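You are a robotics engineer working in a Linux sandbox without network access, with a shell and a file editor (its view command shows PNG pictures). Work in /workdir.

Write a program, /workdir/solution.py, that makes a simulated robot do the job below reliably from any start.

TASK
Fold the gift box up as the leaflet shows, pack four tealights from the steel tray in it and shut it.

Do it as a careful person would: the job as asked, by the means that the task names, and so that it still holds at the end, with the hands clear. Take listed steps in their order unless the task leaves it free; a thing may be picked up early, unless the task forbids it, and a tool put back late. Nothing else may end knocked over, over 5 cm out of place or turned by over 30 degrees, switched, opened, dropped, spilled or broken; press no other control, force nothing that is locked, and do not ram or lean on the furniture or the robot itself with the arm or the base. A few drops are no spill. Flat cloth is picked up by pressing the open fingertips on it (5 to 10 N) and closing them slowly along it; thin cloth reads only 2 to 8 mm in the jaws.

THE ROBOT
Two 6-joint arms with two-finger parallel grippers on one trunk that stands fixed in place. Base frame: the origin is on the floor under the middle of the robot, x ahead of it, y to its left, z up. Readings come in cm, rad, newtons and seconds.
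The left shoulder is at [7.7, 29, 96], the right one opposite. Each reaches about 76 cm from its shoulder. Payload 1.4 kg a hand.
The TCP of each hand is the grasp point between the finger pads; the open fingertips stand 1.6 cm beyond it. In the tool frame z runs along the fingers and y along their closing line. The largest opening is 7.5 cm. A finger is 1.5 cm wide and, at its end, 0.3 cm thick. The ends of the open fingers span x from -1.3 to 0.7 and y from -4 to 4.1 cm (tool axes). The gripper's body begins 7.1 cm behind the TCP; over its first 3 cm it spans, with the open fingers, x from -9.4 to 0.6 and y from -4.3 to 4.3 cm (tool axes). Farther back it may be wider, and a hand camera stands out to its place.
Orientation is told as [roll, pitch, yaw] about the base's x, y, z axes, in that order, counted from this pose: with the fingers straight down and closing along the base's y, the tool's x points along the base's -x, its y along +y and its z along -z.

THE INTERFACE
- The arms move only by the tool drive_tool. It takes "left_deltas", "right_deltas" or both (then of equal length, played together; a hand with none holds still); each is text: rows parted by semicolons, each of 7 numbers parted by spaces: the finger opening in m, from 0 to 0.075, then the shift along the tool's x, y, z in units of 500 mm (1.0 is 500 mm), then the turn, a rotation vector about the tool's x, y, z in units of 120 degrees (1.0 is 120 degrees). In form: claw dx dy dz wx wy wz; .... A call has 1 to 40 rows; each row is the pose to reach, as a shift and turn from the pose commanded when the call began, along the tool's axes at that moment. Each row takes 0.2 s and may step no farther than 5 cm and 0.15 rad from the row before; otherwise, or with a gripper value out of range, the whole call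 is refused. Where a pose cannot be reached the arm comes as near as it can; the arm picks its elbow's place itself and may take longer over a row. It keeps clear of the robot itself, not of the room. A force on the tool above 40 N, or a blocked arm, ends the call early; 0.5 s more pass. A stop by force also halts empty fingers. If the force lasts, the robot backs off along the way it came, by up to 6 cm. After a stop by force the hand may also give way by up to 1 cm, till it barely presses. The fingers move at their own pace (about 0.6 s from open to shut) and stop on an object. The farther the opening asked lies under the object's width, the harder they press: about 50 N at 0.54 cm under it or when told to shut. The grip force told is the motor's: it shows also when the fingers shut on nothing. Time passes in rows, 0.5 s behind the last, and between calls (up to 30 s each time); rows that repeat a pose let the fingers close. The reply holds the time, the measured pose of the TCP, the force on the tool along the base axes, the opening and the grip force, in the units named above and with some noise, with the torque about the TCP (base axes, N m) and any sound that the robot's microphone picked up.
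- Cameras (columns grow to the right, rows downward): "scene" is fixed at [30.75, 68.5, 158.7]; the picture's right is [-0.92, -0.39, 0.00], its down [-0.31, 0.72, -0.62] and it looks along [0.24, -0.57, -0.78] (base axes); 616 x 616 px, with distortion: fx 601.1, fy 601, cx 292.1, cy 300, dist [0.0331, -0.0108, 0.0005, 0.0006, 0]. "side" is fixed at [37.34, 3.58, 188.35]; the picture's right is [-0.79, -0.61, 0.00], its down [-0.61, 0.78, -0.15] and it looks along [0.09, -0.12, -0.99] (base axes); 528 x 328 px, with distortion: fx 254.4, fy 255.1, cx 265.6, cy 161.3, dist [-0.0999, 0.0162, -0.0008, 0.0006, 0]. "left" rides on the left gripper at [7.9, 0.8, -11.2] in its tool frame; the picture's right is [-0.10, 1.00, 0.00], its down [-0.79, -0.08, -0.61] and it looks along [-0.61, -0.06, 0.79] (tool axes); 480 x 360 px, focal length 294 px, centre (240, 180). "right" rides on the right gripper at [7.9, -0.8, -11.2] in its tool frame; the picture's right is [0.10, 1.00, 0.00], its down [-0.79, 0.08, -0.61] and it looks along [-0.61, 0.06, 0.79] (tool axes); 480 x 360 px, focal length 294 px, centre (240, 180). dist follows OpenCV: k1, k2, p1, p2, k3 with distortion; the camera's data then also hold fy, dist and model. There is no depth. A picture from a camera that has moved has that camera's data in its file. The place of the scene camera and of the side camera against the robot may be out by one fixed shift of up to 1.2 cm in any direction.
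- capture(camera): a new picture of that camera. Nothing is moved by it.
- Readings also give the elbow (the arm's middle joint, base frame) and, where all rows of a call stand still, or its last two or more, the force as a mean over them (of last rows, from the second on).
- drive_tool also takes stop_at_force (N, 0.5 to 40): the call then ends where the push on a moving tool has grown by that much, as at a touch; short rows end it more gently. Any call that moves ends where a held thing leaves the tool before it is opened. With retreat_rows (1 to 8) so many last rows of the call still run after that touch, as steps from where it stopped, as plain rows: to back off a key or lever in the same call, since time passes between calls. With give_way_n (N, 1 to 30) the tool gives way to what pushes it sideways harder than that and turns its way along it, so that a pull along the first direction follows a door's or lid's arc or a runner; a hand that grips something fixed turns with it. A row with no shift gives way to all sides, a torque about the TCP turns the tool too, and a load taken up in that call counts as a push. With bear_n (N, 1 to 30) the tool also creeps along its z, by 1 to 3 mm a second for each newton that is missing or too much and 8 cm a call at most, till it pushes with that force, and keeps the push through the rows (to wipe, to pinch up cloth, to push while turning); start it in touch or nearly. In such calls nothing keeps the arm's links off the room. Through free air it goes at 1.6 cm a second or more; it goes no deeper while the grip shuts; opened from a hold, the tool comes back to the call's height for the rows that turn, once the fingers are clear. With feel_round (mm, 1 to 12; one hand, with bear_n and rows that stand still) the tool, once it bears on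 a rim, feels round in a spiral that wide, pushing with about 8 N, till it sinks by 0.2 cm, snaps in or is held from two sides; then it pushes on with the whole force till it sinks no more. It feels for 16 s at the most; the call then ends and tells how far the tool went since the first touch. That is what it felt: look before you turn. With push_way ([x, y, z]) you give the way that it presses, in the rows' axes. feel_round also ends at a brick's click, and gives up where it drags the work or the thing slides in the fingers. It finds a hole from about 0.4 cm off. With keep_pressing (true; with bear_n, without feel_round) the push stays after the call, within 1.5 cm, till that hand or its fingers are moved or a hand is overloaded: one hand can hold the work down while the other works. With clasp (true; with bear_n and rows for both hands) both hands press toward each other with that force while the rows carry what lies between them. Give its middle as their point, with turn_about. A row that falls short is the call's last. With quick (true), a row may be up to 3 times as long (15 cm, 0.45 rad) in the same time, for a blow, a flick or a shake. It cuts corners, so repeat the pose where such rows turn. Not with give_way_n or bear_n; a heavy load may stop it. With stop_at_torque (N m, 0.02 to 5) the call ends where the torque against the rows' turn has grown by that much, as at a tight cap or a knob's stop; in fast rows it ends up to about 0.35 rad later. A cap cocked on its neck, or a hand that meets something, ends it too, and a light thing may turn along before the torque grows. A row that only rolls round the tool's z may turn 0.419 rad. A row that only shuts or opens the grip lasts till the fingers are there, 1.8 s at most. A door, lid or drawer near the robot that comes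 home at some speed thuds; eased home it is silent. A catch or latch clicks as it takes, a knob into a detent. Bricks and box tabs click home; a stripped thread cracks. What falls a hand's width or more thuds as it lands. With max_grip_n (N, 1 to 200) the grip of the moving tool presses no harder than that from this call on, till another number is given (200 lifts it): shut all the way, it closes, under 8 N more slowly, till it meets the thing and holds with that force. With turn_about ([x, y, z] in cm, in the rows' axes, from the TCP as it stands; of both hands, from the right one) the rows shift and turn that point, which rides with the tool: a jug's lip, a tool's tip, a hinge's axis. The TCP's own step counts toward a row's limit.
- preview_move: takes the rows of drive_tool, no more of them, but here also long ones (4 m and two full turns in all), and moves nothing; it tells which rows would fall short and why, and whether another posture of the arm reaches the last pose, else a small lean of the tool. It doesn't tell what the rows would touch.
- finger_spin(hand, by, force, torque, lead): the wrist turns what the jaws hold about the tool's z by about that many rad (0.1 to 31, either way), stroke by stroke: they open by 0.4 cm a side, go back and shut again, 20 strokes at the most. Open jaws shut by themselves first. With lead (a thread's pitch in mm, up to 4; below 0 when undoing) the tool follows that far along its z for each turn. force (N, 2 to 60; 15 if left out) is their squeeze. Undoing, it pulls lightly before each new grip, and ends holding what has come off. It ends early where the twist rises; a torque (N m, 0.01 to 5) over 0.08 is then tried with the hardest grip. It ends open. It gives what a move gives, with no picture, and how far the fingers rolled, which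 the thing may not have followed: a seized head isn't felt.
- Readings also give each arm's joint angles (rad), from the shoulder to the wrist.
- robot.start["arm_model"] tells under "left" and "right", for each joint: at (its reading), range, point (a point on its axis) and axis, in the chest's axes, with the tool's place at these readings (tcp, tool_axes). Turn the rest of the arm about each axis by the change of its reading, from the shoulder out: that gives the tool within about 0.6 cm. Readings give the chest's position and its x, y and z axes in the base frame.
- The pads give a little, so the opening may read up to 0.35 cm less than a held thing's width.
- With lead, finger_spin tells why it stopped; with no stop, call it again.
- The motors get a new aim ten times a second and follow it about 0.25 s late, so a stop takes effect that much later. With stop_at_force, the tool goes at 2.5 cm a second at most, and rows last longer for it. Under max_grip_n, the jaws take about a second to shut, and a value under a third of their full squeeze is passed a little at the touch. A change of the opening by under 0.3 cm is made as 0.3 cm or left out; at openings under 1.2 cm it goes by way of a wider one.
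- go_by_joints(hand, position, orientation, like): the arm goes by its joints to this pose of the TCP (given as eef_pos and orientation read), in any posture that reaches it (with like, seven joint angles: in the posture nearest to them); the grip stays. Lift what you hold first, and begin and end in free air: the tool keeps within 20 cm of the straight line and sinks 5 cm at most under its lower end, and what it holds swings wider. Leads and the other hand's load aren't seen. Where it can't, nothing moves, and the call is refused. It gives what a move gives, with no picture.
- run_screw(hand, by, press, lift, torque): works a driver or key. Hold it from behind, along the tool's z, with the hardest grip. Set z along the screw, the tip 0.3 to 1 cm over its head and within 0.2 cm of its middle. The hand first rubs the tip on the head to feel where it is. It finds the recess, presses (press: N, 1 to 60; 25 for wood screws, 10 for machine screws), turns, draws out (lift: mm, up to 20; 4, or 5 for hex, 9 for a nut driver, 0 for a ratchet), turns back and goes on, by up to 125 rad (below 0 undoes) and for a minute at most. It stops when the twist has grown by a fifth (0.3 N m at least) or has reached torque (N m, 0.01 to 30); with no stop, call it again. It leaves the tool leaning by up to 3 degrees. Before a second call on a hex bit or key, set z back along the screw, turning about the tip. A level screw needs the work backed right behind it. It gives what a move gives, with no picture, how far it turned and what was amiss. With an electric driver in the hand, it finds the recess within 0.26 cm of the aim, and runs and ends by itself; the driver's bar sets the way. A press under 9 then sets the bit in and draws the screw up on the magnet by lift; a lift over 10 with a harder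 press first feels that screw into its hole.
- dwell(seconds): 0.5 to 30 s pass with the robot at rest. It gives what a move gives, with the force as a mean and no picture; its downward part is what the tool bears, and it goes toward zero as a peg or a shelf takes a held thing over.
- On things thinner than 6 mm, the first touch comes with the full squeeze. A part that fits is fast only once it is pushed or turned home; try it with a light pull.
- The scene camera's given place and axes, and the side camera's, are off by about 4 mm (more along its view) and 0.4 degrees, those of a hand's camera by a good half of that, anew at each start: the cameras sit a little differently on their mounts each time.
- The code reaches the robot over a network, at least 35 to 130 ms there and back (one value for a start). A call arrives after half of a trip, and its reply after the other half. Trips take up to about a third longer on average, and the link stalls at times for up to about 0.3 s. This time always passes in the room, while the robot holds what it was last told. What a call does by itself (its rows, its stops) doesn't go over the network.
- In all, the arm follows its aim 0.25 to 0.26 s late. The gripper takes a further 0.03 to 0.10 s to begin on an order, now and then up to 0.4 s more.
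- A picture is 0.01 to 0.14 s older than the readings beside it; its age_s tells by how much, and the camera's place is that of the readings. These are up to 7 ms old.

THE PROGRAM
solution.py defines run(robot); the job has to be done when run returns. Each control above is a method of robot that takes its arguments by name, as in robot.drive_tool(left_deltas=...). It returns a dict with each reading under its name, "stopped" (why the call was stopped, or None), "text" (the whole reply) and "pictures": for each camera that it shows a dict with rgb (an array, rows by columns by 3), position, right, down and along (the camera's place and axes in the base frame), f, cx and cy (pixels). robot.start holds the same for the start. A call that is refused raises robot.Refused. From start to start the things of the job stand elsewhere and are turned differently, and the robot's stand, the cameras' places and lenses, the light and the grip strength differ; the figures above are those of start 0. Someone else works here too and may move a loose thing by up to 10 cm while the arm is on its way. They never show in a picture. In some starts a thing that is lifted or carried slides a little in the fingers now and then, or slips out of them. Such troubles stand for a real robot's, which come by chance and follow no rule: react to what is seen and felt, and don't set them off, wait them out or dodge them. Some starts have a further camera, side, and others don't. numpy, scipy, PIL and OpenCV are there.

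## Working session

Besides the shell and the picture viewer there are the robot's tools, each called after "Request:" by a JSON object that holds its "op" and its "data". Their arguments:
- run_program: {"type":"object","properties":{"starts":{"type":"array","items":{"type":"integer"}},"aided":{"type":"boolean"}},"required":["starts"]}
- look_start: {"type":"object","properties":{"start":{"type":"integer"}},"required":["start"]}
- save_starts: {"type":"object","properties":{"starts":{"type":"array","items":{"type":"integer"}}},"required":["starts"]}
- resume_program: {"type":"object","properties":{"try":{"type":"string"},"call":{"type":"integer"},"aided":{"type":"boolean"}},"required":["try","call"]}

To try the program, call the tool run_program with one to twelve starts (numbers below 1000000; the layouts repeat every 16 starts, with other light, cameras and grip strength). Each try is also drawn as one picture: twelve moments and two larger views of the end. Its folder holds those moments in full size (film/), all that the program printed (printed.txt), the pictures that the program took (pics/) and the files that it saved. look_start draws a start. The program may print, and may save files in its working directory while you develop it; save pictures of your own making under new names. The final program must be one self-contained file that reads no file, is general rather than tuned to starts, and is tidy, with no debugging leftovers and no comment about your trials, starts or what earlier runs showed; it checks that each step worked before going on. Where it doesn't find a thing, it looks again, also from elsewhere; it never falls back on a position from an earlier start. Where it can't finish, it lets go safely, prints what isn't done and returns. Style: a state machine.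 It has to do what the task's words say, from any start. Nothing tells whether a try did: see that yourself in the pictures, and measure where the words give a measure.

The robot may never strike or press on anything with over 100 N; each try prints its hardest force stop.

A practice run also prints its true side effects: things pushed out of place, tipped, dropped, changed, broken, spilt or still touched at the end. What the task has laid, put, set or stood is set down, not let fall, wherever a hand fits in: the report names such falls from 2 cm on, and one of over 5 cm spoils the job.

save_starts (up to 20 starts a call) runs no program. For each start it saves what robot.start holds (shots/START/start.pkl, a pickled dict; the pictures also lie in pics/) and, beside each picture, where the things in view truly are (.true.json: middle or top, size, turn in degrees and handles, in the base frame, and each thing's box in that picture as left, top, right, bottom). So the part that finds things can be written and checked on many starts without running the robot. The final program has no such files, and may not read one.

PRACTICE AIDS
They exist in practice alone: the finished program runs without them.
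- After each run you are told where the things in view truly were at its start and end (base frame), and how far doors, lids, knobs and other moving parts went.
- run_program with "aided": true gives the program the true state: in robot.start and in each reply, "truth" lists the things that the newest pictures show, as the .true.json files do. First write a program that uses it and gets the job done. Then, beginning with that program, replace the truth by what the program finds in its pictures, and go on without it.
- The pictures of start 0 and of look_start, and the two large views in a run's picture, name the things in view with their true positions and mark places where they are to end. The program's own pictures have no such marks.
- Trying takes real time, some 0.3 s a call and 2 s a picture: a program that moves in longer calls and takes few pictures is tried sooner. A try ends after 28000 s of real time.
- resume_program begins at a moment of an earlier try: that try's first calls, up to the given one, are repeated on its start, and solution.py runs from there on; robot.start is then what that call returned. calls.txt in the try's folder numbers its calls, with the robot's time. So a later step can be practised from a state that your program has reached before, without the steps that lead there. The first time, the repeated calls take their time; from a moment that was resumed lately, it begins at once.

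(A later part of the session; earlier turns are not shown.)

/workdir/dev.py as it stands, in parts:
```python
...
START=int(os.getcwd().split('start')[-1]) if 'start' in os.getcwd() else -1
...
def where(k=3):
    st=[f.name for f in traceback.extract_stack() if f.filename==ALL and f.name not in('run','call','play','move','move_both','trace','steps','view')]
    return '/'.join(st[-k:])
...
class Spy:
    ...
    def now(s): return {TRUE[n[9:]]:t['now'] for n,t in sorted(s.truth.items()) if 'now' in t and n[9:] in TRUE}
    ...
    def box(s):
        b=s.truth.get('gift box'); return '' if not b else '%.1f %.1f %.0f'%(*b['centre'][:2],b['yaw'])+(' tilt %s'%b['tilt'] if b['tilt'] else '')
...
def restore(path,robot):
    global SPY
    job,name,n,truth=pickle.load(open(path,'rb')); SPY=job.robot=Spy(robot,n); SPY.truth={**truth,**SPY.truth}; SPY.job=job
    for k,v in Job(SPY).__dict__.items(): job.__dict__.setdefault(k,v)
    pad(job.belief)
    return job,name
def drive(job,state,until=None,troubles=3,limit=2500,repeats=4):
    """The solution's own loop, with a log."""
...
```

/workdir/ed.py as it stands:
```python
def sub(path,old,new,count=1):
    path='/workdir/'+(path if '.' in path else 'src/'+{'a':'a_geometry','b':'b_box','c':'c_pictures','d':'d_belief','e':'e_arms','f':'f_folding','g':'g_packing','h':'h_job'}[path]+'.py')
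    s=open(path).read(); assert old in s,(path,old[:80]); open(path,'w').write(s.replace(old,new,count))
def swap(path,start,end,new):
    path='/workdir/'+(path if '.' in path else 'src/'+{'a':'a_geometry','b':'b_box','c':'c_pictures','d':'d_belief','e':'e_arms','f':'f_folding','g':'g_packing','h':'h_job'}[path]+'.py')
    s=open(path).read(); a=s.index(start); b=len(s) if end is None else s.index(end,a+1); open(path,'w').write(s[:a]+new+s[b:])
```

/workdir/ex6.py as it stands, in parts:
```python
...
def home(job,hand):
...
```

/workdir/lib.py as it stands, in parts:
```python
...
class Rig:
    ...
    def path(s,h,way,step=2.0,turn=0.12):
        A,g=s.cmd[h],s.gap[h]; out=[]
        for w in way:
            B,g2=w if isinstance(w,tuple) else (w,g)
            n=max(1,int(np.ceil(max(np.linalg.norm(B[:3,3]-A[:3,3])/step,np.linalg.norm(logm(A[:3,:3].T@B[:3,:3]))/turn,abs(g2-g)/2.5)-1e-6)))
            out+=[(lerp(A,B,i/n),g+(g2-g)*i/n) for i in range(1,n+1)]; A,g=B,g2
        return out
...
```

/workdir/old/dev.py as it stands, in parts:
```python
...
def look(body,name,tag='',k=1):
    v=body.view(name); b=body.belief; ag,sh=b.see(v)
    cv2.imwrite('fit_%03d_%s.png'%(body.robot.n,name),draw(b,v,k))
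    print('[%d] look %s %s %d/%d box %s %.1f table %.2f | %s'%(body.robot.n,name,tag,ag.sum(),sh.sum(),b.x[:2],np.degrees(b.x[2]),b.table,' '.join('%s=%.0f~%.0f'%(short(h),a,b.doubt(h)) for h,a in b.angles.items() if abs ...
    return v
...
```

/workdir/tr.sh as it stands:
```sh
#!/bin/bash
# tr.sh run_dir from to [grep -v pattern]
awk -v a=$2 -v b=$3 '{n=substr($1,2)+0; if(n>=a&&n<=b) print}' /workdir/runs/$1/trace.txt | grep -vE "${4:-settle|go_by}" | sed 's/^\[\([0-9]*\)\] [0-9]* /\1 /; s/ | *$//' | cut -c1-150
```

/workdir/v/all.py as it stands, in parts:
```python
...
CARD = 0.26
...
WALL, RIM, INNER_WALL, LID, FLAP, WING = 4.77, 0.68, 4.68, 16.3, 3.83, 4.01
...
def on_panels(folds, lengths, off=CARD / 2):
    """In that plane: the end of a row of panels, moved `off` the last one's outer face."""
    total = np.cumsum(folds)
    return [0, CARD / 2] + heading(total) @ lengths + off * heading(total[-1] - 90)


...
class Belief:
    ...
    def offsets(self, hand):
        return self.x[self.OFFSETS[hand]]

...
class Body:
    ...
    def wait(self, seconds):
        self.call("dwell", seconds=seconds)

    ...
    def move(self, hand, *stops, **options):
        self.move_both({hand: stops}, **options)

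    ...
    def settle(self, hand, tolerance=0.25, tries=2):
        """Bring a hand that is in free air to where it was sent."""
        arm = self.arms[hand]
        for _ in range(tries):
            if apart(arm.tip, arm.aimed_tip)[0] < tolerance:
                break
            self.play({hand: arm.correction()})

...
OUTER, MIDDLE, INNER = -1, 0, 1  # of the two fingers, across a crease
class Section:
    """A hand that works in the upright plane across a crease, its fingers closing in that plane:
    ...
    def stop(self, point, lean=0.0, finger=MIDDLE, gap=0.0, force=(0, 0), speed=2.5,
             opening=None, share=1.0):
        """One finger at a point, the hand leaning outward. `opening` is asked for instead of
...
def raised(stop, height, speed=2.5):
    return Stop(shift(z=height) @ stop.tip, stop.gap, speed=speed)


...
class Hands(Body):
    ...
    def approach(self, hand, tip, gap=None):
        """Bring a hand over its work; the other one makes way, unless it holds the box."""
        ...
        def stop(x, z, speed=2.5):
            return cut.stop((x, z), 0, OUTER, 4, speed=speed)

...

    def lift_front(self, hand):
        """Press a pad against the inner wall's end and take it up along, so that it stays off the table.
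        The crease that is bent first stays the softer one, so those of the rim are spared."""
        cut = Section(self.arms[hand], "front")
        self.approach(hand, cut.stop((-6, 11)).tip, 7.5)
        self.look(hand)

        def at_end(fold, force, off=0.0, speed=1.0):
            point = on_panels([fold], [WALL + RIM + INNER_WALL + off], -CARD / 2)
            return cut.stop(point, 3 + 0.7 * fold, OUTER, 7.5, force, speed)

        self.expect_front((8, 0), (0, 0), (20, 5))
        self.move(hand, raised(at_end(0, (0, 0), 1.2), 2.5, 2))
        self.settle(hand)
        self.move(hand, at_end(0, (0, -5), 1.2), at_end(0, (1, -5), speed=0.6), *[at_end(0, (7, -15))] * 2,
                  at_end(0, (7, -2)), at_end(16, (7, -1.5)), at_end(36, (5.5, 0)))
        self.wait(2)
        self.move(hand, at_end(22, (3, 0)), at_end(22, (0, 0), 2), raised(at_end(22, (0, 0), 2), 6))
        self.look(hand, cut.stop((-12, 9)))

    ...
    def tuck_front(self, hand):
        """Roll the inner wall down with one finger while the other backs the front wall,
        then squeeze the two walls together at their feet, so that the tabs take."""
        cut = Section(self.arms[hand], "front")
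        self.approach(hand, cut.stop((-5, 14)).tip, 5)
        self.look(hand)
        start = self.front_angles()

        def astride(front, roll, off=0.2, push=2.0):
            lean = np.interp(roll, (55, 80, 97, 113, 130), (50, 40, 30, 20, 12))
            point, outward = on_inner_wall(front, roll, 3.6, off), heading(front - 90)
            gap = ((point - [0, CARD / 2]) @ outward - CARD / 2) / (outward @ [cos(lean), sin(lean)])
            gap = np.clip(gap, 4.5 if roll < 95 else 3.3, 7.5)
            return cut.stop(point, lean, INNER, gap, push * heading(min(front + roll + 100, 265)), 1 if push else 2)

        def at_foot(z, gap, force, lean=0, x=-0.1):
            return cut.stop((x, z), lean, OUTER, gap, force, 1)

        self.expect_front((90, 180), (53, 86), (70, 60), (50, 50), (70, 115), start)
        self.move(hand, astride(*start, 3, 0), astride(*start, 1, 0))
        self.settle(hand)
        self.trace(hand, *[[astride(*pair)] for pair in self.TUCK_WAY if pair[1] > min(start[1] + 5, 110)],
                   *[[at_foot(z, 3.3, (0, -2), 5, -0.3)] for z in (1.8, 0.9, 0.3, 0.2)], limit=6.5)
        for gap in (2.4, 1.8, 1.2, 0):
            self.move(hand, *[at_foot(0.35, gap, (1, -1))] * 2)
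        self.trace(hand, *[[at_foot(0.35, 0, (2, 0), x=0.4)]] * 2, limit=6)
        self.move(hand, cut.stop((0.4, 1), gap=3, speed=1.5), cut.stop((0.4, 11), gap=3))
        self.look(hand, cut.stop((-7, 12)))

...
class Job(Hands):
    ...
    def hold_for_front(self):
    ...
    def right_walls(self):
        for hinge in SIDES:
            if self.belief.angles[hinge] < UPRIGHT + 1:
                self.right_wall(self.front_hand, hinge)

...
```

```bash
cd /workdir && cat ed.py last.sh && python - <<'E'
from ed import *
swap('f','''        for gap in (2.4, 1.8, 1.2, 0):''','''        self.move(hand, cut.stop((0.4, 1), gap=3, speed=1.5)''','''        for gap in (2.4, 1.8):
            self.move(hand, *[at_foot(0.7, gap, (1, -1))] * 2)
        # Between both pads the inner wall could not sink into the slots, so one finger alone pushes it home.
        for z, push in ((0.9, 6), (0.9, 10), (0.9, 13), (0.5, 13), (0.3, 13), (0.3, 4)):
            self.move(hand, *[cut.stop((0.75, z), -8, INNER, 2.6, (-push, 0), 1)] * 2)
        self.move(hand, *[at_foot(0.5, 0, (0, 0))] * 2)
''')
E
cat > solution.py <<'E'
import sys; sys.path.insert(0,'/workdir'); import dev
from dev import *
def run(robot):
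    if START==10:
        job,name=dev.restore('/workdir/runs/097_start10/cp/205_raise_front_wall.pkl',robot)
        hand=job.front_hand; cut=Section(job.arms[hand],'front'); self=job
        self.approach(hand, cut.stop((-6, 11)).tip, 7.5); self.look(hand)
        print('offsets',np.degrees(job.belief.offsets(hand)))
        for lean in (3,12,-4,20):
            def at_end(fold, force, off=0.0, speed=1.0):
                point = on_panels([fold], [WALL + RIM + INNER_WALL + off], -CARD / 2)
                return cut.stop(point, lean + 0.7 * fold, OUTER, 7.5, force, speed)
            self.move(hand, raised(at_end(0, (0, 0), 1.2), 2.5, 2)); self.settle(hand)
            for s in (at_end(0, (0, -5), 1.2), at_end(0, (1, -5), speed=0.6), at_end(0, (7, -15)),at_end(0, (7, -15)),at_end(0, (7, -8)),at_end(0, (7, -2)), at_end(3, (7, -1.5)),at_end(6, (7, -1.5)),at_end(10, (7, -1.5))):
                self.move(hand,s); print(lean,cut.where(OUTER),'%.0f'%cut.lean,job.robot.now()['front'],job.robot.box())
            self.move(hand, at_end(6, (0, 0), 2), raised(at_end(6, (0, 0), 2), 3))
        return
    job,name=dev.restore('/workdir/runs/097_start%d/cp/%d_roll_front_wall.pkl'%(START,{5:229,14:243,12:264}[START]),robot)
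    job.hold_for_front(); job.right_walls(); job.tuck_front(job.front_hand); print(job.robot.now())
E
```

```text
def sub(path,old,new,count=1):
    path='/workdir/'+(path if '.' in path else 'src/'+{'a':'a_geometry','b':'b_box','c':'c_pictures','d':'d_belief','e':'e_arms','f':'f_folding','g':'g_packing','h':'h_job'}[path]+'.py')
    s=open(path).read(); assert old in s,(path,old[:80]); open(path,'w').write(s.replace(old,new,count))
def swap(path,start,end,new):
    path='/workdir/'+(path if '.' in path else 'src/'+{'a':'a_geometry','b':'b_box','c':'c_pictures','d':'d_belief','e':'e_arms','f':'f_folding','g':'g_packing','h':'h_job'}[path]+'.py')
    s=open(path).read(); a=s.index(start); b=len(s) if end is None else s.index(end,a+1); open(path,'w').write(s[:a]+new+s[b:])
#!/bin/bash
d=$(ls -d /workdir/runs/* | tail -1); grep -v "held thing" $d/log.txt | cut -c1-150; grep -vE "${1:-settle|go_by}" $d/trace.txt | sed 's/^\[\([0-9]*\)\] [0-9]* /\1 /; s/ | *$//' | cut -c1-130
```

Request:
{"op": "resume_program", "data": {"try": "runs/097_start5", "call": 229, "aided": true}}

```text
start 5: the program ran to its end; ended at 396 s after 28 calls; force stops 0; side effects: gift tray was pushed out of place; picture: runs/098_start5/film.png
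truly, at the start (base frame, cm): gift box middle [29.9, 38.0, 74.1], turned -162.0 degrees; tealight middle [34.6, -19.3, 75.4], turned 21.0 degrees; gift box inside top [29.9, 37.8, 74.3], turned -162.0 degrees; tealight middle [42.3, -16.4, 75.4], turned 41.0 degrees; tealight middle [39.1, -8.0, 75.4], turned 81.0 degrees; tealight middle [31.4, -10.9, 75.4], turned 61.0 degrees; steel tray middle [36.9, -13.6, 74.6], turned -159.0 degrees; gift box lid flap middle [39.9, 7.9, 74.1], turned to 0.0 degrees (shut 90.0, open 0.0); gift box right lid wing middle [27.8, 14.2, 74.1], turned to 0.0 degrees (shut 90.0, open 0.0); gift box right back ear middle [23.4, 24.2, 74.1], turned to 0.0 degrees (shut 90.0, open 0.0); gift box back wall middle [33.4, 27.5, 74.1], turned to -0.0 degrees (shut 90.0, open 0.0); gift box lid middle [36.7, 17.5, 74.1], turned to 0.0 degrees (shut 90.0, open 0.0); gift box right side middle [19.9, 34.7, 74.1], turned to 0.0 degrees (shut 90.0, open 0.0); gift box left lid wing middle [45.9, 20.2, 74.1], turned to 0.0 degrees (shut 90.0, open 0.0); gift box left back ear middle [43.4, 30.9, 74.1], turned to 0.0 degrees (shut 90.0, open 0.0); gift box left side middle [39.9, 41.4, 74.1], turned to 0.0 degrees (shut 90.0, open 0.0)
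truly, at the end (base frame, cm): gift box middle [38.7, 12.0, 74.2], turned 175.0 degrees; tealight middle [34.8, -44.9, 75.4], turned -1.0 degrees; gift box inside top [38.7, 11.9, 74.3], turned 175.0 degrees; tealight middle [43.0, -45.0, 75.4], turned 19.0 degrees; tealight middle [43.2, -36.0, 75.4], turned 59.0 degrees; tealight middle [35.0, -36.0, 75.4], turned 39.0 degrees; gift box back wall middle [37.9, 1.0, 74.2], turned to 0.1 degrees (shut 90.0, open 0.0); gift box right back ear middle [29.2, 1.8, 76.5], turned to -10.3 degrees (shut 90.0, open 0.0); gift box inner wall middle [39.5, 21.1, 79.0], turned to 63.4 degrees (shut 90.0, open 0.0); gift box wall top middle [39.7, 23.5, 78.3], turned to 54.3 degrees (shut 90.0, open 0.0); gift box lid middle [37.0, -9.5, 74.2], turned to -0.1 degrees (shut 90.0, open 0.0); gift box left back ear middle [46.5, 0.4, 76.5], turned to -9.6 degrees (shut 90.0, open 0.0); gift box front wall middle [39.5, 22.2, 76.1], turned to 52.0 degrees (shut 90.0, open 0.0); gift box right front ear middle [34.1, 20.9, 76.7], turned to 87.5 degrees (shut 90.0, open 0.0); gift box right lid wing middle [27.5, -9.1, 74.2], turned to 0.1 degrees (shut 90.0, open 0.0); gift box right side middle [30.5, 12.7, 76.6], turned to 88.0 degrees (shut 90.0, open 0.0)
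truly, parts that move: gift box lid flap turns from 90 (shut) to 0 (open) degrees: 0 at the start, 0 to 0 on the way, 0 at the end; gift box right lid wing turns from 90 (shut) to 0 (open) degrees: 0 at the start, 0 to 0.1 on the way, 0.1 at the end; gift box right back ear turns from 90 (shut) to 0 (open) degrees: 0 at the start, -26.6 to 0.2 on the way, -10.3 at the end; gift box back wall turns from 90 (shut) to 0 (open) degrees: -0 at the start, -0.3 to 3.5 on the way, 0.1 at the end; gift box lid turns from 90 (shut) to 0 (open) degrees: 0 at the start, -0.1 to 0.4 on the way, -0.1 at the end; gift box right side turns from 90 (shut) to 0 (open) degrees: 0 at the start, 0 to 147.3 on the way, 88 at the end; gift box left lid wing turns from 90 (shut) to 0 (open) degrees: 0 at the start, 0 to 0 on the way, 0 at the end; gift box left back ear turns from 90 (shut) to 0 (open) degrees: 0 at the start, -27.9 to 0 on the way, -9.6 at the end
```

Request:
{"op": "resume_program", "data": {"try": "runs/097_start10", "call": 205, "aided": true}}

```text
start 10: the program ran to its end; ended at 393 s after 55 calls; force stops 0; side effects: gift tray was pushed out of place; gift is still touched; picture: runs/099_start10/film.png
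truly, at the start (base frame, cm): gift box middle [42.3, 22.8, 74.1], turned -168.0 degrees; tealight middle [46.5, -35.2, 75.4], turned 78.0 degrees; gift box inside top [42.3, 22.6, 74.3], turned -168.0 degrees; tealight middle [37.7, -33.4, 75.4], turned 118.0 degrees; tealight middle [48.2, -27.2, 75.4], turned 98.0 degrees; tealight middle [39.4, -25.4, 75.4], turned 138.0 degrees; gift box right back ear middle [34.3, 9.8, 74.1], turned to 0.0 degrees (shut 90.0, open 0.0); gift box right side middle [32.0, 20.6, 74.1], turned to -0.0 degrees (shut 90.0, open 0.0); gift box right lid wing middle [37.6, -0.7, 74.1], turned to 0.0 degrees (shut 90.0, open 0.0); gift box back wall middle [44.7, 12.0, 74.1], turned to -0.0 degrees (shut 90.0, open 0.0); gift box lid middle [46.9, 1.7, 74.1], turned to 0.0 degrees (shut 90.0, open 0.0); gift box right front ear middle [29.6, 31.6, 74.1], turned to -0.0 degrees (shut 90.0, open 0.0); gift box left back ear middle [55.0, 14.3, 74.1], turned to 0.0 degrees (shut 90.0, open 0.0); gift box lid flap middle [49.0, -8.2, 74.1], turned to 0.0 degrees (shut 90.0, open 0.0); gift box left lid wing middle [56.3, 3.4, 74.1], turned to 0.0 degrees (shut 90.0, open 0.0); gift box front wall middle [40.0, 33.6, 74.1], turned to -0.0 degrees (shut 90.0, open 0.0)
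truly, at the end (base frame, cm): gift box middle [40.1, 6.2, 74.1], turned 179.0 degrees; tealight middle [47.8, -43.2, 75.4], turned 89.0 degrees; gift box inside top [40.1, 6.1, 74.3], turned 179.0 degrees; tealight middle [38.7, -42.9, 75.4], turned 128.0 degrees; tealight middle [48.0, -35.1, 75.4], turned 109.0 degrees; tealight middle [39.0, -34.7, 75.4], turned 148.0 degrees; gift box back wall middle [39.8, -4.8, 74.2], turned to 0.0 degrees (shut 90.0, open 0.0); gift box right back ear middle [31.1, -4.6, 76.5], turned to -8.8 degrees (shut 90.0, open 0.0); gift box inner wall middle [40.4, 22.7, 74.3], turned to 0.3 degrees (shut 90.0, open 0.0); gift box wall top middle [40.4, 20.1, 74.2], turned to 0.5 degrees (shut 90.0, open 0.0); gift box right side middle [31.8, 6.4, 76.6], turned to 87.3 degrees (shut 90.0, open 0.0); gift box front wall middle [40.3, 17.3, 74.2], turned to 0.5 degrees (shut 90.0, open 0.0); gift box right front ear middle [34.9, 15.0, 76.7], turned to 84.6 degrees (shut 90.0, open 0.0); gift box left front ear middle [45.4, 14.1, 76.5], turned to 95.9 degrees (shut 90.0, open 0.0); gift box left back ear middle [49.3, -4.6, 76.6], turned to -32.3 degrees (shut 90.0, open 0.0); gift box left side middle [48.1, 6.1, 76.6], turned to 91.6 degrees (shut 90.0, open 0.0)
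truly, parts that move: gift box right back ear turns from 90 (shut) to 0 (open) degrees: 0 at the start, -24.4 to 0 on the way, -8.8 at the end; gift box right side turns from 90 (shut) to 0 (open) degrees: -0 at the start, -0 to 145.9 on the way, 87.3 at the end; gift box right lid wing turns from 90 (shut) to 0 (open) degrees: 0 at the start, 0 to 0 on the way, 0 at the end; gift box back wall turns from 90 (shut) to 0 (open) degrees: -0 at the start, -1 to 0.2 on the way, 0 at the end; gift box lid turns from 90 (shut) to 0 (open) degrees: 0 at the start, -0.1 to 0.1 on the way, -0 at the end; gift box right front ear turns from 90 (shut) to 0 (open) degrees: -0 at the start, -24.2 to 142.7 on the way, 84.6 at the end; gift box left back ear turns from 90 (shut) to 0 (open) degrees: 0 at the start, -63.3 to 0.1 on the way, -32.3 at the end; gift box lid flap turns from 90 (shut) to 0 (open) degrees: 0 at the start, 0 to 0 on the way, 0 at the end
```

```bash
cd /workdir; ./tr.sh 098_start5 238 300; grep -v "held thing" runs/098_start5/log.txt | tail -5 | cut -c1-150; echo; cat runs/099_start10/log.txt | cut -c1-100
```

```text
238 tuck_front l 0.3,-6.9,3.7 err 0.3,0.2,0.2 g4.4 N1 F6 | in=8 fe-=92 s-=89 s+=89 rim=89
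239 tuck_front l 0.3,-6.9,3.3 err 0.3,0.2,0.6 g3.7 N0 F7 | fr=89 in=14 fe-=90 fe+=90 rim=98
240 tuck_front l 0.1,-7.0,2.4 err 0.1,0.3,0.4 g3.2 N3 F8 | in=36
241 tuck_front l -0.2,-7.1,1.1 err -0.2,0.2,0.0 g3.2 N2 F5 | in=50
242 tuck_front l -0.4,-7.1,0.1 err -0.4,0.2,-0.3 g3.2 N2 F5 | in=54
243 tuck_front l -0.5,-7.1,0.1 err -0.5,0.2,-0.3 g3.2 N2 F4
244 tuck_front l -0.3,-7.3,0.5 err -0.3,0.3,-0.2 g2.5 N10 F3 | in=64 rim=96 | 38.2 8.5 -179 tilt 1
245 tuck_front l -0.3,-8.0,0.3 err -0.3,-0.2,-0.4 g1.8 N0 F0 | fr=90 in=109 rim=70 | 38.3 8.5 -180
246 tuck_front l -0.3,-7.9,0.4 err -0.3,-0.1,-0.3 g1.8 N0 F3
247 tuck_front l 0.5,-11.8,1.6 err 0.5,-2.6,0.5 g2.6 N0 F4 |  | 38.1 11.2 -179
248 tuck_front l 0.5,-13.5,1.9 err 0.5,-4.3,0.8 g2.6 N0 F2 |  | 38.1 12.9 -180
249 tuck_front l 0.7,-15.1,2.3 err 0.7,-5.9,1.2 g2.6 N0 F2 |  | 38.0 14.5 -180
250 tuck_front l 1.4,-15.5,1.7 err 1.4,-6.3,1.1 g2.6 N0 F3 |  | 37.9 14.9 -180
251 tuck_front l 1.6,-15.5,1.6 err 1.6,-6.4,1.1 g2.6 N0 F2 |  | 37.8 15.0 -180
252 tuck_front l 1.2,-13.8,1.2 err 1.2,-4.7,0.7 g2.6 N3 F5 | in=101 rim=71 | 37.9 14.3 180
253 tuck_front l 0.5,-12.5,2.2 err 0.5,-3.7,1.7 g0.9 N51 F11 | bk=4 in=113 rim=67 | 38.1 13.2 178 tilt 3
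254 tuck_front l -0.5,-8.7,11.1 err -0.5,-0.5,0.1 g2.8 N0 F2 | bk=0 fr=59 in=63 fe-=88 fe+=88 rim=54 | 38.7 12.0 175 tilt 1
256 tuck_front/look l -0.1,-15.6,12.3 err -0.1,0.1,0.3 g0.0 N36 F5 | fr=52 s+=88 | 38.7 12.0 175
[232] tuck_front le 115/113 x1 box 0.2 0.0 -0 z0.1 | fr=54~2(50) rim=25~6(49)* in=25~5(2)* s+=88~5(88) fe+=89~2(88) be+=-11~4(-10) s-=88~1(88) fe-=90~
[257] tuck_front le 223/177 x6 box 0.3 -0.9 1 z0.1 | fr=48~2(52) rim=58~5(54) in=56~5(63)
{'back': 0.1, 'front': 52.0, 'inner': 63.4, 'back ear-': -9.6, 'front ear-': 87.6, 'wing-': 0.0, 'side-': 89.7, 'lid': -0.1, 'flap': 0.0, 'back ear+':

[209] look le 91/88 x1 box 0.2 -0.2 0 z0.3 | s+=90~2(87) fe+=84~1(85) be+=-8~3(-9) s-=93~1(92) fe-=9
offsets [ 0.11  0.15  0.46 -2.96 -0.96 -1.3 ]
3 [-11.27  -0.26] 3 -0.0 40.0 6.4 179
3 [-10.1  -0.3] 3 -0.0 40.0 6.4 179
3 [-9.89 -0.33] 3 -0.0 40.0 6.4 179
3 [-9.89 -0.33] 3 -0.0 40.0 6.4 179
3 [-9.89 -0.33] 3 -0.0 40.0 6.4 179
3 [-9.72 -0.24] 4 -0.0 40.0 6.4 179
3 [-9.74  0.13] 5 2.0 40.0 6.4 179
3 [-9.7   0.83] 8 3.9 40.0 6.4 179
3 [-9.59  1.58] 10 6.0 40.0 6.3 179
12 [-11.41  -0.24] 12 -0.0 40.0 6.3 179
12 [-10.67  -0.21] 11 -0.0 40.0 6.3 179
12 [-10.45  -0.26] 11 -0.0 40.0 6.3 179
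12 [-10.46  -0.26] 11 -0.0 40.0 6.3 179
12 [-9.73 -0.19] 13 0.0 40.0 6.3 179
12 [-9.73 -0.19] 13 0.0 40.0 6.3 179
12 [-9.73  0.04] 15 0.9 40.0 6.3 179
12 [-9.71  0.75] 17 3.9 40.0 6.3 179
12 [-9.6  1.6] 19 6.2 40.0 6.3 179
-4 [-11.11   0.46] -3 -0.0 40.0 6.3 179
-4 [-10.52   0.53] -4 -0.0 40.0 6.3 179
-4 [-10.2    0.45] -3 -0.0 40.0 6.3 179
-4 [-10.2    0.45] -3 -0.0 40.0 6.3 179
-4 [-10.27   0.52] -3 -0.0 40.0 6.3 179
-4 [-8.91  0.27] -1 -0.0 40.0 6.3 179
-4 [-6.69  0.09] 5 0.0 40.0 6.3 179
-4 [-6.32  0.86] 8 0.0 40.0 6.3 179
-4 [-6.35  1.55] 10 0.0 40.0 6.3 179
20 [-11.59  -0.18] 19 0.0 40.0 6.3 179
20 [-11.32  -0.17] 18 0.0 40.0 6.3 179
20 [-11.22  -0.17] 18 0.0 40.0 6.3 179
20 [-11.22  -0.17] 18 0.0 40.0 6.3 179
20 [-11.19  -0.16] 18 0.0 40.0 6.3 179
20 [-9.69 -0.09] 21 0.0 40.1 6.2 179
20 [-9.71  0.36] 23 1.6 40.1 6.2 179
20 [-7.04  1.51] 31 0.5 40.1 6.2 179
20 [-6.83  2.35] 34 0.5 40.1 6.2 179
```

```bash
cd /workdir && python - <<'E'
from ed import *
swap('f','''        # Between both pads the inner''','''        self.move(hand, cut.stop((0.4, 1), gap=3, speed=1.5)''','''        # In a firm grip the inner wall cannot sink into the slots, so the pads first slide down it lightly.
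        for grip in (12, 16):
            self.move(hand, *[at_foot(1.6, 1.5, (0, 0))] * 2)
            self.grip(hand, 0, grip)
            self.move(hand, at_foot(1.2, 0, (0, -10)))
            self.move(hand, *[at_foot(0.3, 0, (0, -20))] * 3)
            self.move(hand, *[at_foot(0.3, 0, (0, -3))] * 2, max_grip_n=200)
            if self.clicks >= 2:
                break
''')
swap('f','''        self.move(hand, at_end(0, (0, -5), 1.2), at_end(0, (1, -5), speed=0.6)''','''        self.wait(2)''','''        self.move(hand, at_end(0, (0, -5), 1.2), at_end(0, (1, -5), -0.3, 0.6), at_end(0, (7, -8)),
                  *[at_end(0, (7, -3))] * 4)
        self.move(hand, at_end(6, (7, -1.5), speed=0.3), at_end(16, (7, -1.5)), at_end(36, (5.5, 0)))
''')
E
cat > solution.py <<'E'
import sys; sys.path.insert(0,'/workdir'); import dev
from dev import *
def run(robot):
    if START==10:
        job,name=dev.restore('/workdir/runs/097_start10/cp/205_raise_front_wall.pkl',robot)
        return dev.drive(job,job.raise_front_wall,'fold_back_ears')
    job,name=dev.restore('/workdir/runs/097_start%d/cp/%d_roll_front_wall.pkl'%(START,{5:229,14:243,12:264}[START]),robot)
    job.hold_for_front(); job.right_walls(); job.tuck_front(job.front_hand); print(job.robot.now())
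E
```

```text
(no output)
```

Request:
{"op": "resume_program", "data": {"try": "runs/097_start5", "call": 229, "aided": true}}

```text
start 5: the program ran to its end; ended at 394 s after 25 calls; force stops 0; side effects: gift tray was pushed out of place; gift is still touched; picture: runs/100_start5/film.png
truly, at the start (base frame, cm): gift box middle [29.9, 38.0, 74.1], turned -162.0 degrees; tealight middle [34.6, -19.3, 75.4], turned 21.0 degrees; gift box inside top [29.9, 37.8, 74.3], turned -162.0 degrees; tealight middle [42.3, -16.4, 75.4], turned 41.0 degrees; tealight middle [39.1, -8.0, 75.4], turned 81.0 degrees; tealight middle [31.4, -10.9, 75.4], turned 61.0 degrees; steel tray middle [36.9, -13.6, 74.6], turned -159.0 degrees; gift box lid flap middle [39.9, 7.9, 74.1], turned to 0.0 degrees (shut 90.0, open 0.0); gift box right lid wing middle [27.8, 14.2, 74.1], turned to 0.0 degrees (shut 90.0, open 0.0); gift box right back ear middle [23.4, 24.2, 74.1], turned to 0.0 degrees (shut 90.0, open 0.0); gift box back wall middle [33.4, 27.5, 74.1], turned to -0.0 degrees (shut 90.0, open 0.0); gift box lid middle [36.7, 17.5, 74.1], turned to 0.0 degrees (shut 90.0, open 0.0); gift box right side middle [19.9, 34.7, 74.1], turned to 0.0 degrees (shut 90.0, open 0.0); gift box left lid wing middle [45.9, 20.2, 74.1], turned to 0.0 degrees (shut 90.0, open 0.0); gift box left back ear middle [43.4, 30.9, 74.1], turned to 0.0 degrees (shut 90.0, open 0.0); gift box left side middle [39.9, 41.4, 74.1], turned to 0.0 degrees (shut 90.0, open 0.0)
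truly, at the end (base frame, cm): gift box middle [38.2, 8.6, 74.1], turned -180.0 degrees; tealight middle [34.8, -44.9, 75.4], turned -1.0 degrees; gift box inside top [38.2, 8.4, 74.3], turned -180.0 degrees; tealight middle [43.0, -45.0, 75.4], turned 19.0 degrees; tealight middle [43.2, -36.0, 75.4], turned 59.0 degrees; tealight middle [35.0, -36.0, 75.4], turned 39.0 degrees; gift box back wall middle [38.3, -2.5, 74.1], turned to 0.0 degrees (shut 90.0, open 0.0); gift box right back ear middle [29.6, -2.4, 76.5], turned to -10.2 degrees (shut 90.0, open 0.0); gift box right side middle [30.1, 8.5, 76.6], turned to 89.6 degrees (shut 90.0, open 0.0); gift box wall top middle [38.2, 16.9, 79.0], turned to 81.2 degrees (shut 90.0, open 0.0); gift box left back ear middle [46.9, -2.3, 76.5], turned to -10.2 degrees (shut 90.0, open 0.0); gift box front wall middle [38.2, 17.3, 76.6], turned to 89.5 degrees (shut 90.0, open 0.0); gift box inner wall middle [38.2, 16.6, 76.7], turned to 97.8 degrees (shut 90.0, open 0.0); gift box left side middle [46.4, 8.6, 76.6], turned to 89.6 degrees (shut 90.0, open 0.0); gift box lid middle [38.4, -13.0, 74.1], turned to -0.0 degrees (shut 90.0, open 0.0); gift box right lid wing middle [28.8, -13.4, 74.2], turned to 0.1 degrees (shut 90.0, open 0.0)
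truly, parts that move: gift box lid flap turns from 90 (shut) to 0 (open) degrees: 0 at the start, 0 to 0 on the way, 0 at the end; gift box right lid wing turns from 90 (shut) to 0 (open) degrees: 0 at the start, 0 to 0.1 on the way, 0.1 at the end; gift box right back ear turns from 90 (shut) to 0 (open) degrees: 0 at the start, -10.2 to 0 on the way, -10.2 at the end; gift box back wall turns from 90 (shut) to 0 (open) degrees: -0 at the start, -0 to 0.5 on the way, 0 at the end; gift box lid turns from 90 (shut) to 0 (open) degrees: 0 at the start, 0 to 0 on the way, -0 at the end; gift box right side turns from 90 (shut) to 0 (open) degrees: 0 at the start, 0 to 90 on the way, 89.6 at the end; gift box left lid wing turns from 90 (shut) to 0 (open) degrees: 0 at the start, 0 to 0 on the way, 0 at the end; gift box left back ear turns from 90 (shut) to 0 (open) degrees: 0 at the start, -10.2 to 0 on the way, -10.2 at the end
```

Request:
{"op": "resume_program", "data": {"try": "runs/097_start10", "call": 205, "aided": true}}

```text
start 10: the program ran to its end; ended at 438 s after 78 calls; force stops 0; side effects: gift tray was pushed out of place; picture: runs/101_start10/film.png
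truly, at the start (base frame, cm): gift box middle [42.3, 22.8, 74.1], turned -168.0 degrees; tealight middle [46.5, -35.2, 75.4], turned 78.0 degrees; gift box inside top [42.3, 22.6, 74.3], turned -168.0 degrees; tealight middle [37.7, -33.4, 75.4], turned 118.0 degrees; tealight middle [48.2, -27.2, 75.4], turned 98.0 degrees; tealight middle [39.4, -25.4, 75.4], turned 138.0 degrees; gift box right back ear middle [34.3, 9.8, 74.1], turned to 0.0 degrees (shut 90.0, open 0.0); gift box right side middle [32.0, 20.6, 74.1], turned to -0.0 degrees (shut 90.0, open 0.0); gift box right lid wing middle [37.6, -0.7, 74.1], turned to 0.0 degrees (shut 90.0, open 0.0); gift box back wall middle [44.7, 12.0, 74.1], turned to -0.0 degrees (shut 90.0, open 0.0); gift box lid middle [46.9, 1.7, 74.1], turned to 0.0 degrees (shut 90.0, open 0.0); gift box right front ear middle [29.6, 31.6, 74.1], turned to -0.0 degrees (shut 90.0, open 0.0); gift box left back ear middle [55.0, 14.3, 74.1], turned to 0.0 degrees (shut 90.0, open 0.0); gift box lid flap middle [49.0, -8.2, 74.1], turned to 0.0 degrees (shut 90.0, open 0.0); gift box left lid wing middle [56.3, 3.4, 74.1], turned to 0.0 degrees (shut 90.0, open 0.0); gift box front wall middle [40.0, 33.6, 74.1], turned to -0.0 degrees (shut 90.0, open 0.0)
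truly, at the end (base frame, cm): gift box middle [39.4, 6.7, 74.2], turned 179.0 degrees; tealight middle [47.8, -43.2, 75.4], turned 89.0 degrees; gift box inside top [39.4, 6.5, 74.3], turned 179.0 degrees; tealight middle [38.7, -42.9, 75.4], turned 128.0 degrees; tealight middle [48.0, -35.1, 75.4], turned 109.0 degrees; tealight middle [39.0, -34.7, 75.4], turned 148.0 degrees; gift box back wall middle [39.3, -4.4, 74.2], turned to -0.0 degrees (shut 90.0, open 0.0); gift box right back ear middle [30.7, -4.2, 76.5], turned to -8.8 degrees (shut 90.0, open 0.0); gift box right side middle [31.2, 6.8, 76.6], turned to 89.9 degrees (shut 90.0, open 0.0); gift box wall top middle [39.5, 15.0, 79.0], turned to 80.6 degrees (shut 90.0, open 0.0); gift box front wall middle [39.5, 15.4, 76.6], turned to 89.5 degrees (shut 90.0, open 0.0); gift box inner wall middle [39.5, 14.7, 76.7], turned to 98.5 degrees (shut 90.0, open 0.0); gift box left side middle [47.5, 6.6, 76.6], turned to 91.6 degrees (shut 90.0, open 0.0); gift box lid middle [39.1, -14.9, 74.1], turned to 0.0 degrees (shut 90.0, open 0.0); gift box left front ear middle [44.7, 15.0, 76.5], turned to 89.6 degrees (shut 90.0, open 0.0); gift box right lid wing middle [29.6, -15.1, 74.2], turned to 0.0 degrees (shut 90.0, open 0.0)
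truly, parts that move: gift box right back ear turns from 90 (shut) to 0 (open) degrees: 0 at the start, -8.8 to 0 on the way, -8.8 at the end; gift box right side turns from 90 (shut) to 0 (open) degrees: -0 at the start, -0 to 90.5 on the way, 89.9 at the end; gift box right lid wing turns from 90 (shut) to 0 (open) degrees: 0 at the start, 0 to 0 on the way, 0 at the end; gift box back wall turns from 90 (shut) to 0 (open) degrees: -0 at the start, -0 to 2.3 on the way, -0 at the end; gift box lid turns from 90 (shut) to 0 (open) degrees: 0 at the start, -0.1 to 0 on the way, 0 at the end; gift box right front ear turns from 90 (shut) to 0 (open) degrees: -0 at the start, -0 to 94.8 on the way, 89.6 at the end; gift box left back ear turns from 90 (shut) to 0 (open) degrees: 0 at the start, -32.3 to 0 on the way, -32.3 at the end; gift box lid flap turns from 90 (shut) to 0 (open) degrees: 0 at the start, 0 to 0 on the way, 0 at the end
```

```bash
cd /workdir && ./tr.sh 100_start5 243 300; grep -E "click" runs/100_start5/log.txt | cut -c1-150; echo; grep -E "==|click|TROU|END" runs/101_start10/log.txt | cut -c1-150; ./tr.sh 101_start10 205 300 | grep -E "lift_front|tuck_front" | grep -v look | cut -c1-120 | sed 's/r[a-z]*_front_wall.//'
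```

```text
243 tuck_front l -0.0,-7.3,0.4 err -0.0,0.2,-0.3 g2.5 N11 F5 | in=64 fe-=90 fe+=90 rim=96
244 tuck_front l -0.3,-8.0,0.4 err -0.3,-0.2,-0.3 g1.8 N0 F1 | in=109 rim=70 | 38.3 8.5 -180
245 tuck_front l -0.3,-7.9,0.5 err -0.3,-0.1,-0.2 g1.8 N0 F5
246 tuck_front l -0.1,-8.1,1.7 err -0.1,-0.1,0.1 g1.5 N0 F2
247 tuck_front/grip l -0.0,-8.2,1.7 err -0.0,-0.2,0.1 g0.9 N8 F1 | in=110 rim=70
248 tuck_front l -0.2,-8.4,1.1 err -0.2,0.4,-0.1 g0.9 N10 F13 | in=100 rim=81
249 tuck_front l 0.2,-8.5,-0.2 err 0.2,0.2,-0.5 g0.9 N9 F17 |  | 38.2 8.6 -180
250 tuck_front l 0.1,-8.5,0.2 err 0.1,0.3,-0.1 g0.8 N51 F2
251 tuck_front l -0.5,-8.0,11.2 err -0.5,0.2,0.2 g3.0 N0 F3 | in=98
253 tuck_front/look l 0.3,-15.8,12.0 err 0.3,-0.1,0.0 g0.0 N38 F5
   [248] tuck_front !! ['heard: click, click']

== raise_front_wall (call 205, t 336, real 0)
== raise_front_wall (call 218, t 355, real 22)
== raise_front_wall (call 231, t 375, real 44)
== raise_front_wall (call 256, t 405, real 80)
== roll_front_wall (call 256, t 405, real 80)
   [278] roll_front_wall/tuck_front !! ['heard: click, click']
== roll_front_wall (call 283, t 438, real 123)
END fold_back_ears call 283 t 438 real 123 bk=-0 fr=90 in=98 be-=-32 fe-=90 w-=0 s-=92 lid=0 fl=0 be+=-9 fe+=90 w+=0 s+=90 rim=81 | 39.4 6.7 179
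208 lift_front/approach l -0.0,-14.8,10.8 err -0.0,-0.2,-0.2 g7.5 N0 F4
210 lift_front l 0.3,-16.2,2.9 err 0.3,0.0,-0.0 g7.5 N0 F1
212 lift_front l 0.2,-14.6,-0.0 err 0.2,0.4,-0.5 g7.5 N3 F5
213 lift_front l 0.2,-11.1,8.7 err 0.2,2.4,0.8 g7.5 N0 F3 |  | 40.0 6.3 179
214 lift_front/wait dwell
215 lift_front l -0.4,-16.1,12.0 err -0.4,0.2,0.0 g7.5 N0 F1
221 lift_front/approach l 0.1,-14.6,11.1 err 0.1,0.1,0.1 g7.5 N0 F5
223 lift_front l 0.4,-16.3,3.0 err 0.4,-0.0,0.0 g7.5 N0 F2
225 lift_front l 0.4,-14.5,0.0 err 0.4,0.5,-0.4 g7.5 N2 F6
226 lift_front l 0.3,-12.2,8.2 err 0.3,1.2,0.3 g7.5 N1 F4 | fr=32 in=10 rim=12
227 lift_front/wait dwell | fr=35 rim=10
228 lift_front l -0.2,-16.0,11.9 err -0.2,0.3,-0.1 g7.5 N0 F2 | fr=14 in=1 rim=1
258 tuck_front/approach l -0.1,-13.7,13.8 err -0.1,-0.1,-0.2 g5.0 N0 F5
260 tuck_front l -0.1,-13.7,7.1 err -0.1,-0.2,0.5 g4.5 N0 F3
262 tuck_front l 0.5,-8.5,5.9 err 0.5,-0.0,-0.6 g4.5 N0 F6 | fr=80 fe+=88 s+=86 rim=49
263 tuck_front l 0.3,-7.7,5.4 err 0.3,0.0,-0.1 g4.7 N0 F2 | fr=84 in=6 rim=58
264 tuck_front l 0.1,-7.0,4.7 err 0.1,0.2,0.2 g4.8 N0 F1 | fr=90 in=8 fe+=93 rim=69
265 tuck_front l 0.2,-7.1,4.1 err 0.2,-0.0,0.6 g4.5 N1 F7 | fr=88 in=17 fe+=92 s+=88 rim=79
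266 tuck_front l 0.1,-6.7,3.3 err 0.1,0.4,0.6 g3.8 N0 F7 | fr=91 in=14 fe+=94 s+=90 rim=96
267 tuck_front l 0.0,-6.9,2.7 err 0.0,0.4,0.8 g3.2 N1 F9 | in=30 fe-=94 fe+=93 rim=98
268 tuck_front l -0.3,-7.0,1.1 err -0.3,0.3,0.1 g3.2 N2 F5 | in=48
269 tuck_front l -0.5,-7.1,-0.0 err -0.5,0.2,-0.5 g3.2 N1 F9 | in=53 fe-=92 fe+=92
270 tuck_front l -0.5,-7.1,0.0 err -0.5,0.2,-0.3 g3.2 N1 F8
271 tuck_front l -0.4,-7.2,0.6 err -0.4,0.3,-0.1 g2.5 N12 F4 | bk=2 fr=89 in=63 fe-=90 fe+=90 rim=96 | 4
272 tuck_front l -0.5,-7.5,0.6 err -0.5,0.3,-0.1 g1.8 N13 F0 | in=92 rim=77
273 tuck_front l -0.6,-7.6,0.7 err -0.6,0.2,0.0 g1.7 N13 F2
274 tuck_front l -0.4,-7.9,0.9 err -0.4,0.1,-0.7 g1.5 N0 F1 | in=101 rim=72 | 40.0 6.3 179 tilt 2
275 tuck_front l -0.2,-8.0,1.0 err -0.2,-0.0,-0.6 g1.5 N1 F3 |  | 39.9 6.4 180 tilt 2
276 tuck_front/grip l -0.1,-8.3,1.1 err -0.1,-0.3,-0.5 g0.9 N15 F1 | fr=90 in=109
277 tuck_front l 0.2,-8.6,0.3 err 0.2,0.1,-0.9 g0.9 N13 F6 | bk=0 in=107 rim=73 | 39.4 6.7 179
278 tuck_front l 0.3,-8.6,0.1 err 0.3,0.1,-0.2 g0.9 N14 F19 | in=100 rim=81
279 tuck_front l 0.3,-8.6,0.2 err 0.3,0.1,-0.1 g0.8 N57 F5
280 tuck_front l -0.5,-8.1,10.9 err -0.5,0.1,-0.1 g3.0 N0 F2 | in=98
```

```bash
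cd /workdir && python - <<'E'
from ed import *
swap('f','''        for gap in (2.4, 1.8):''','''        self.move(hand, cut.stop((0.4, 1), gap=3, speed=1.5)''','''        for gap in (2.4, 1.8, 1.3):
            self.move(hand, *[at_foot(0.9, gap, (1, 0))] * 2)
        # In a firm grip the inner wall cannot sink into the slots, so the pads slide down it in a light one.
        for grip in (12, 16, 9):
            self.move(hand, at_foot(0.9, 1.4, (0, 0)), *[at_foot(1.5, 1.4, (0, 0))] * 2)
            self.grip(hand, 0, grip)
            self.move(hand, at_foot(1.2, 0, (0, -10)), *[at_foot(0.3, 0, (0, -20))] * 4)
            self.move(hand, *[at_foot(0.3, 0, (0, -3))] * 2, max_grip_n=200)
            if self.clicks >= 2:
                break
''')
swap('f','''        self.move(hand, at_end(0, (0, -5), 1.2), at_end(0, (1, -5), -0.3, 0.6)''','''        self.wait(2)''','''        self.move(hand, at_end(0, (0, -5), 1.2), at_end(0, (1, -5), -0.3, 0.6), at_end(0, (push, -8)),
                  *[at_end(0, (push, -3))] * 3, at_end(16, (push, -1.5)), at_end(36, (6, 0)))
''')
sub('f','def lift_front(self, hand):','def lift_front(self, hand, push=9.5):')
E

```

```text
(no output)
```

Request:
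{"op": "resume_program", "data": {"try": "runs/097_start10", "call": 205, "aided": true}}

```text
start 10: the program ran to its end; ended at 447 s after 76 calls; force stops 0; side effects: gift tray was pushed out of place; gift is still touched; picture: runs/102_start10/film.png
truly, at the start (base frame, cm): gift box middle [42.3, 22.8, 74.1], turned -168.0 degrees; tealight middle [46.5, -35.2, 75.4], turned 78.0 degrees; gift box inside top [42.3, 22.6, 74.3], turned -168.0 degrees; tealight middle [37.7, -33.4, 75.4], turned 118.0 degrees; tealight middle [48.2, -27.2, 75.4], turned 98.0 degrees; tealight middle [39.4, -25.4, 75.4], turned 138.0 degrees; gift box right back ear middle [34.3, 9.8, 74.1], turned to 0.0 degrees (shut 90.0, open 0.0); gift box right side middle [32.0, 20.6, 74.1], turned to -0.0 degrees (shut 90.0, open 0.0); gift box right lid wing middle [37.6, -0.7, 74.1], turned to 0.0 degrees (shut 90.0, open 0.0); gift box back wall middle [44.7, 12.0, 74.1], turned to -0.0 degrees (shut 90.0, open 0.0); gift box lid middle [46.9, 1.7, 74.1], turned to 0.0 degrees (shut 90.0, open 0.0); gift box right front ear middle [29.6, 31.6, 74.1], turned to -0.0 degrees (shut 90.0, open 0.0); gift box left back ear middle [55.0, 14.3, 74.1], turned to 0.0 degrees (shut 90.0, open 0.0); gift box lid flap middle [49.0, -8.2, 74.1], turned to 0.0 degrees (shut 90.0, open 0.0); gift box left lid wing middle [56.3, 3.4, 74.1], turned to 0.0 degrees (shut 90.0, open 0.0); gift box front wall middle [40.0, 33.6, 74.1], turned to -0.0 degrees (shut 90.0, open 0.0)
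truly, at the end (base frame, cm): gift box middle [40.1, 6.2, 74.1], turned 179.0 degrees; tealight middle [47.8, -43.2, 75.4], turned 89.0 degrees; gift box inside top [40.1, 6.1, 74.3], turned 179.0 degrees; tealight middle [38.7, -42.9, 75.4], turned 128.0 degrees; tealight middle [48.0, -35.1, 75.4], turned 109.0 degrees; tealight middle [39.0, -34.7, 75.4], turned 148.0 degrees; gift box back wall middle [39.8, -4.8, 74.2], turned to 0.1 degrees (shut 90.0, open 0.0); gift box right back ear middle [31.2, -4.6, 76.5], turned to -8.8 degrees (shut 90.0, open 0.0); gift box right side middle [31.8, 6.4, 76.6], turned to 87.2 degrees (shut 90.0, open 0.0); gift box inner wall middle [40.5, 22.7, 74.2], turned to -0.4 degrees (shut 90.0, open 0.0); gift box wall top middle [40.4, 20.0, 74.2], turned to -0.7 degrees (shut 90.0, open 0.0); gift box left back ear middle [49.4, -4.6, 76.6], turned to -32.3 degrees (shut 90.0, open 0.0); gift box left side middle [48.2, 6.1, 76.6], turned to 91.9 degrees (shut 90.0, open 0.0); gift box lid middle [39.6, -15.4, 74.2], turned to -0.1 degrees (shut 90.0, open 0.0); gift box front wall middle [40.3, 17.3, 74.2], turned to 0.7 degrees (shut 90.0, open 0.0); gift box right lid wing middle [30.0, -15.5, 74.2], turned to 0.0 degrees (shut 90.0, open 0.0)
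truly, parts that move: gift box right back ear turns from 90 (shut) to 0 (open) degrees: 0 at the start, -8.8 to 0 on the way, -8.8 at the end; gift box right side turns from 90 (shut) to 0 (open) degrees: -0 at the start, -0 to 87.3 on the way, 87.2 at the end; gift box right lid wing turns from 90 (shut) to 0 (open) degrees: 0 at the start, 0 to 0 on the way, 0 at the end; gift box back wall turns from 90 (shut) to 0 (open) degrees: -0 at the start, -0 to 0.1 on the way, 0.1 at the end; gift box lid turns from 90 (shut) to 0 (open) degrees: 0 at the start, -0.2 to 0 on the way, -0.1 at the end; gift box right front ear turns from 90 (shut) to 0 (open) degrees: -0 at the start, -0 to 84.6 on the way, 84.6 at the end; gift box left back ear turns from 90 (shut) to 0 (open) degrees: 0 at the start, -32.3 to 0 on the way, -32.3 at the end; gift box lid flap turns from 90 (shut) to 0 (open) degrees: 0 at the start, 0 to 0 on the way, 0 at the end
```

```bash
cd /workdir && R=102_start10; grep -E "==|click|TROU|END" runs/$R/log.txt | cut -c1-150; ./tr.sh $R 205 300 | grep -E "lift_front|tuck_front" | grep -vE "look|approach" | cut -c1-120 | sed 's/r[a-z]*_front_wall.//' | grep -vE "g[345]\.[0-9]"
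```

```text
== raise_front_wall (call 205, t 336, real 0)
== raise_front_wall (call 218, t 354, real 22)
== raise_front_wall (call 231, t 373, real 43)
== raise_front_wall (call 243, t 391, real 59)
== raise_front_wall (call 256, t 410, real 78)
== raise_front_wall (call 268, t 428, real 97)
END raise_front_wall call 281 t 447 real 115 bk=0 fr=1 in=-0 be-=-32 fe-=96 w-=0 s-=92 lid=-0 fl=0 be+=-9 fe+=85 w+=0 s+=87 rim=-1 | 40.1 6.2 179
210 lift_front l 0.3,-16.2,3.0 err 0.3,0.0,0.0 g7.5 N0 F2
213 lift_front l 0.2,-10.9,8.9 err 0.2,2.5,1.0 g7.5 N0 F3 |  | 40.0 6.3 179
214 lift_front/wait dwell
215 lift_front l -0.4,-16.0,12.1 err -0.4,0.2,0.1 g7.5 N0 F2
223 lift_front l 0.4,-16.3,3.0 err 0.4,-0.1,0.0 g7.5 N0 F3
226 lift_front l 0.3,-10.9,8.8 err 0.3,2.6,0.8 g7.5 N0 F2
227 lift_front/wait dwell
228 lift_front l -0.2,-15.9,11.9 err -0.2,0.4,-0.1 g7.5 N0 F3
236 lift_front l 0.5,-16.3,3.0 err 0.5,-0.0,0.1 g7.5 N0 F1
238 lift_front l 0.2,-10.9,8.7 err 0.2,2.6,0.7 g7.5 N0 F2 |  | 40.1 6.3 179
239 lift_front/wait dwell
240 lift_front l -0.3,-15.8,12.0 err -0.3,0.5,0.0 g7.5 N0 F2
248 lift_front l 0.4,-16.2,3.1 err 0.4,0.0,0.1 g7.5 N0 F2
251 lift_front l 0.2,-10.7,8.9 err 0.2,2.7,0.9 g7.5 N0 F3
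252 lift_front/wait dwell
253 lift_front l -0.5,-16.0,11.9 err -0.5,0.3,-0.1 g7.5 N0 F3
261 lift_front l 0.3,-16.1,3.2 err 0.3,0.1,0.2 g7.5 N0 F2
263 lift_front l 0.3,-10.8,8.9 err 0.3,2.7,1.0 g7.5 N0 F3
264 lift_front/wait dwell
265 lift_front l -0.4,-16.0,12.0 err -0.4,0.3,0.0 g7.5 N0 F2
273 lift_front l 0.4,-16.3,2.9 err 0.4,-0.0,-0.0 g7.5 N0 F2
276 lift_front l 0.3,-10.9,8.8 err 0.3,2.6,0.8 g7.5 N0 F2 |  | 40.1 6.2 179
277 lift_front/wait dwell
278 lift_front l -0.4,-16.1,11.9 err -0.4,0.2,-0.1 g7.5 N0 F3
```

```bash
cd /workdir && cat > solution.py <<'E'
import sys; sys.path.insert(0,'/workdir'); import dev
from dev import *
def run(robot):
    job,name=dev.restore('/workdir/runs/097_start10/cp/205_raise_front_wall.pkl',robot)
    hand=job.front_hand; cut=Section(job.arms[hand],'front'); self=job
    self.approach(hand, cut.stop((-6, 11)).tip, 7.5); self.look(hand)
    V=dict(base={},onecall=dict(split=0),lean8=dict(lean=8),noroll=dict(roll=0),push5=dict(push=5),push10=dict(push=10),nopress=dict(press=5),down=dict(down=4),lean0=dict(lean=0.5),back=dict(roll=-0.7))
    for rep in range(3):
      for name,v in V.items():
        lean,roll,push,press,split,down=[v.get(k,d) for k,d in dict(lean=3,roll=.7,push=7,press=15,split=1,down=1.5).items()]
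        def at_end(fold, force, off=0.0, speed=1.0):
            point = on_panels([fold], [WALL + RIM + INNER_WALL + off], -CARD / 2)
            return cut.stop(point, lean + roll * fold, OUTER, 7.5, force, speed)
        self.move(hand, raised(at_end(0, (0, 0), 1.2), 2.5, 2))
        self.move(hand, at_end(0, (0, -5), 1.2), at_end(0, (1, -5), speed=0.6), at_end(0, (push, -press)),at_end(0, (push, -press)))
        self.move(hand, at_end(0, (push, -down-.5)), at_end(0, (push, -down-.5)))
        out=[cut.where(OUTER)]; L=[cut.lean]; fr=[]
        for f in ((2,4,6,9) if split else (9,)):
            self.move(hand,at_end(f,(push,-down),speed=1 if split else 0.4)); out.append(cut.where(OUTER)); fr.append(job.robot.now()['front'])
        print(name,'%.1f'%L[0],*['%.2f,%.2f'%tuple(o) for o in out],fr,file=sys.stdout)
        self.move(hand, at_end(4, (0, 0), 1.5))
E
```

```text
(no output)
```

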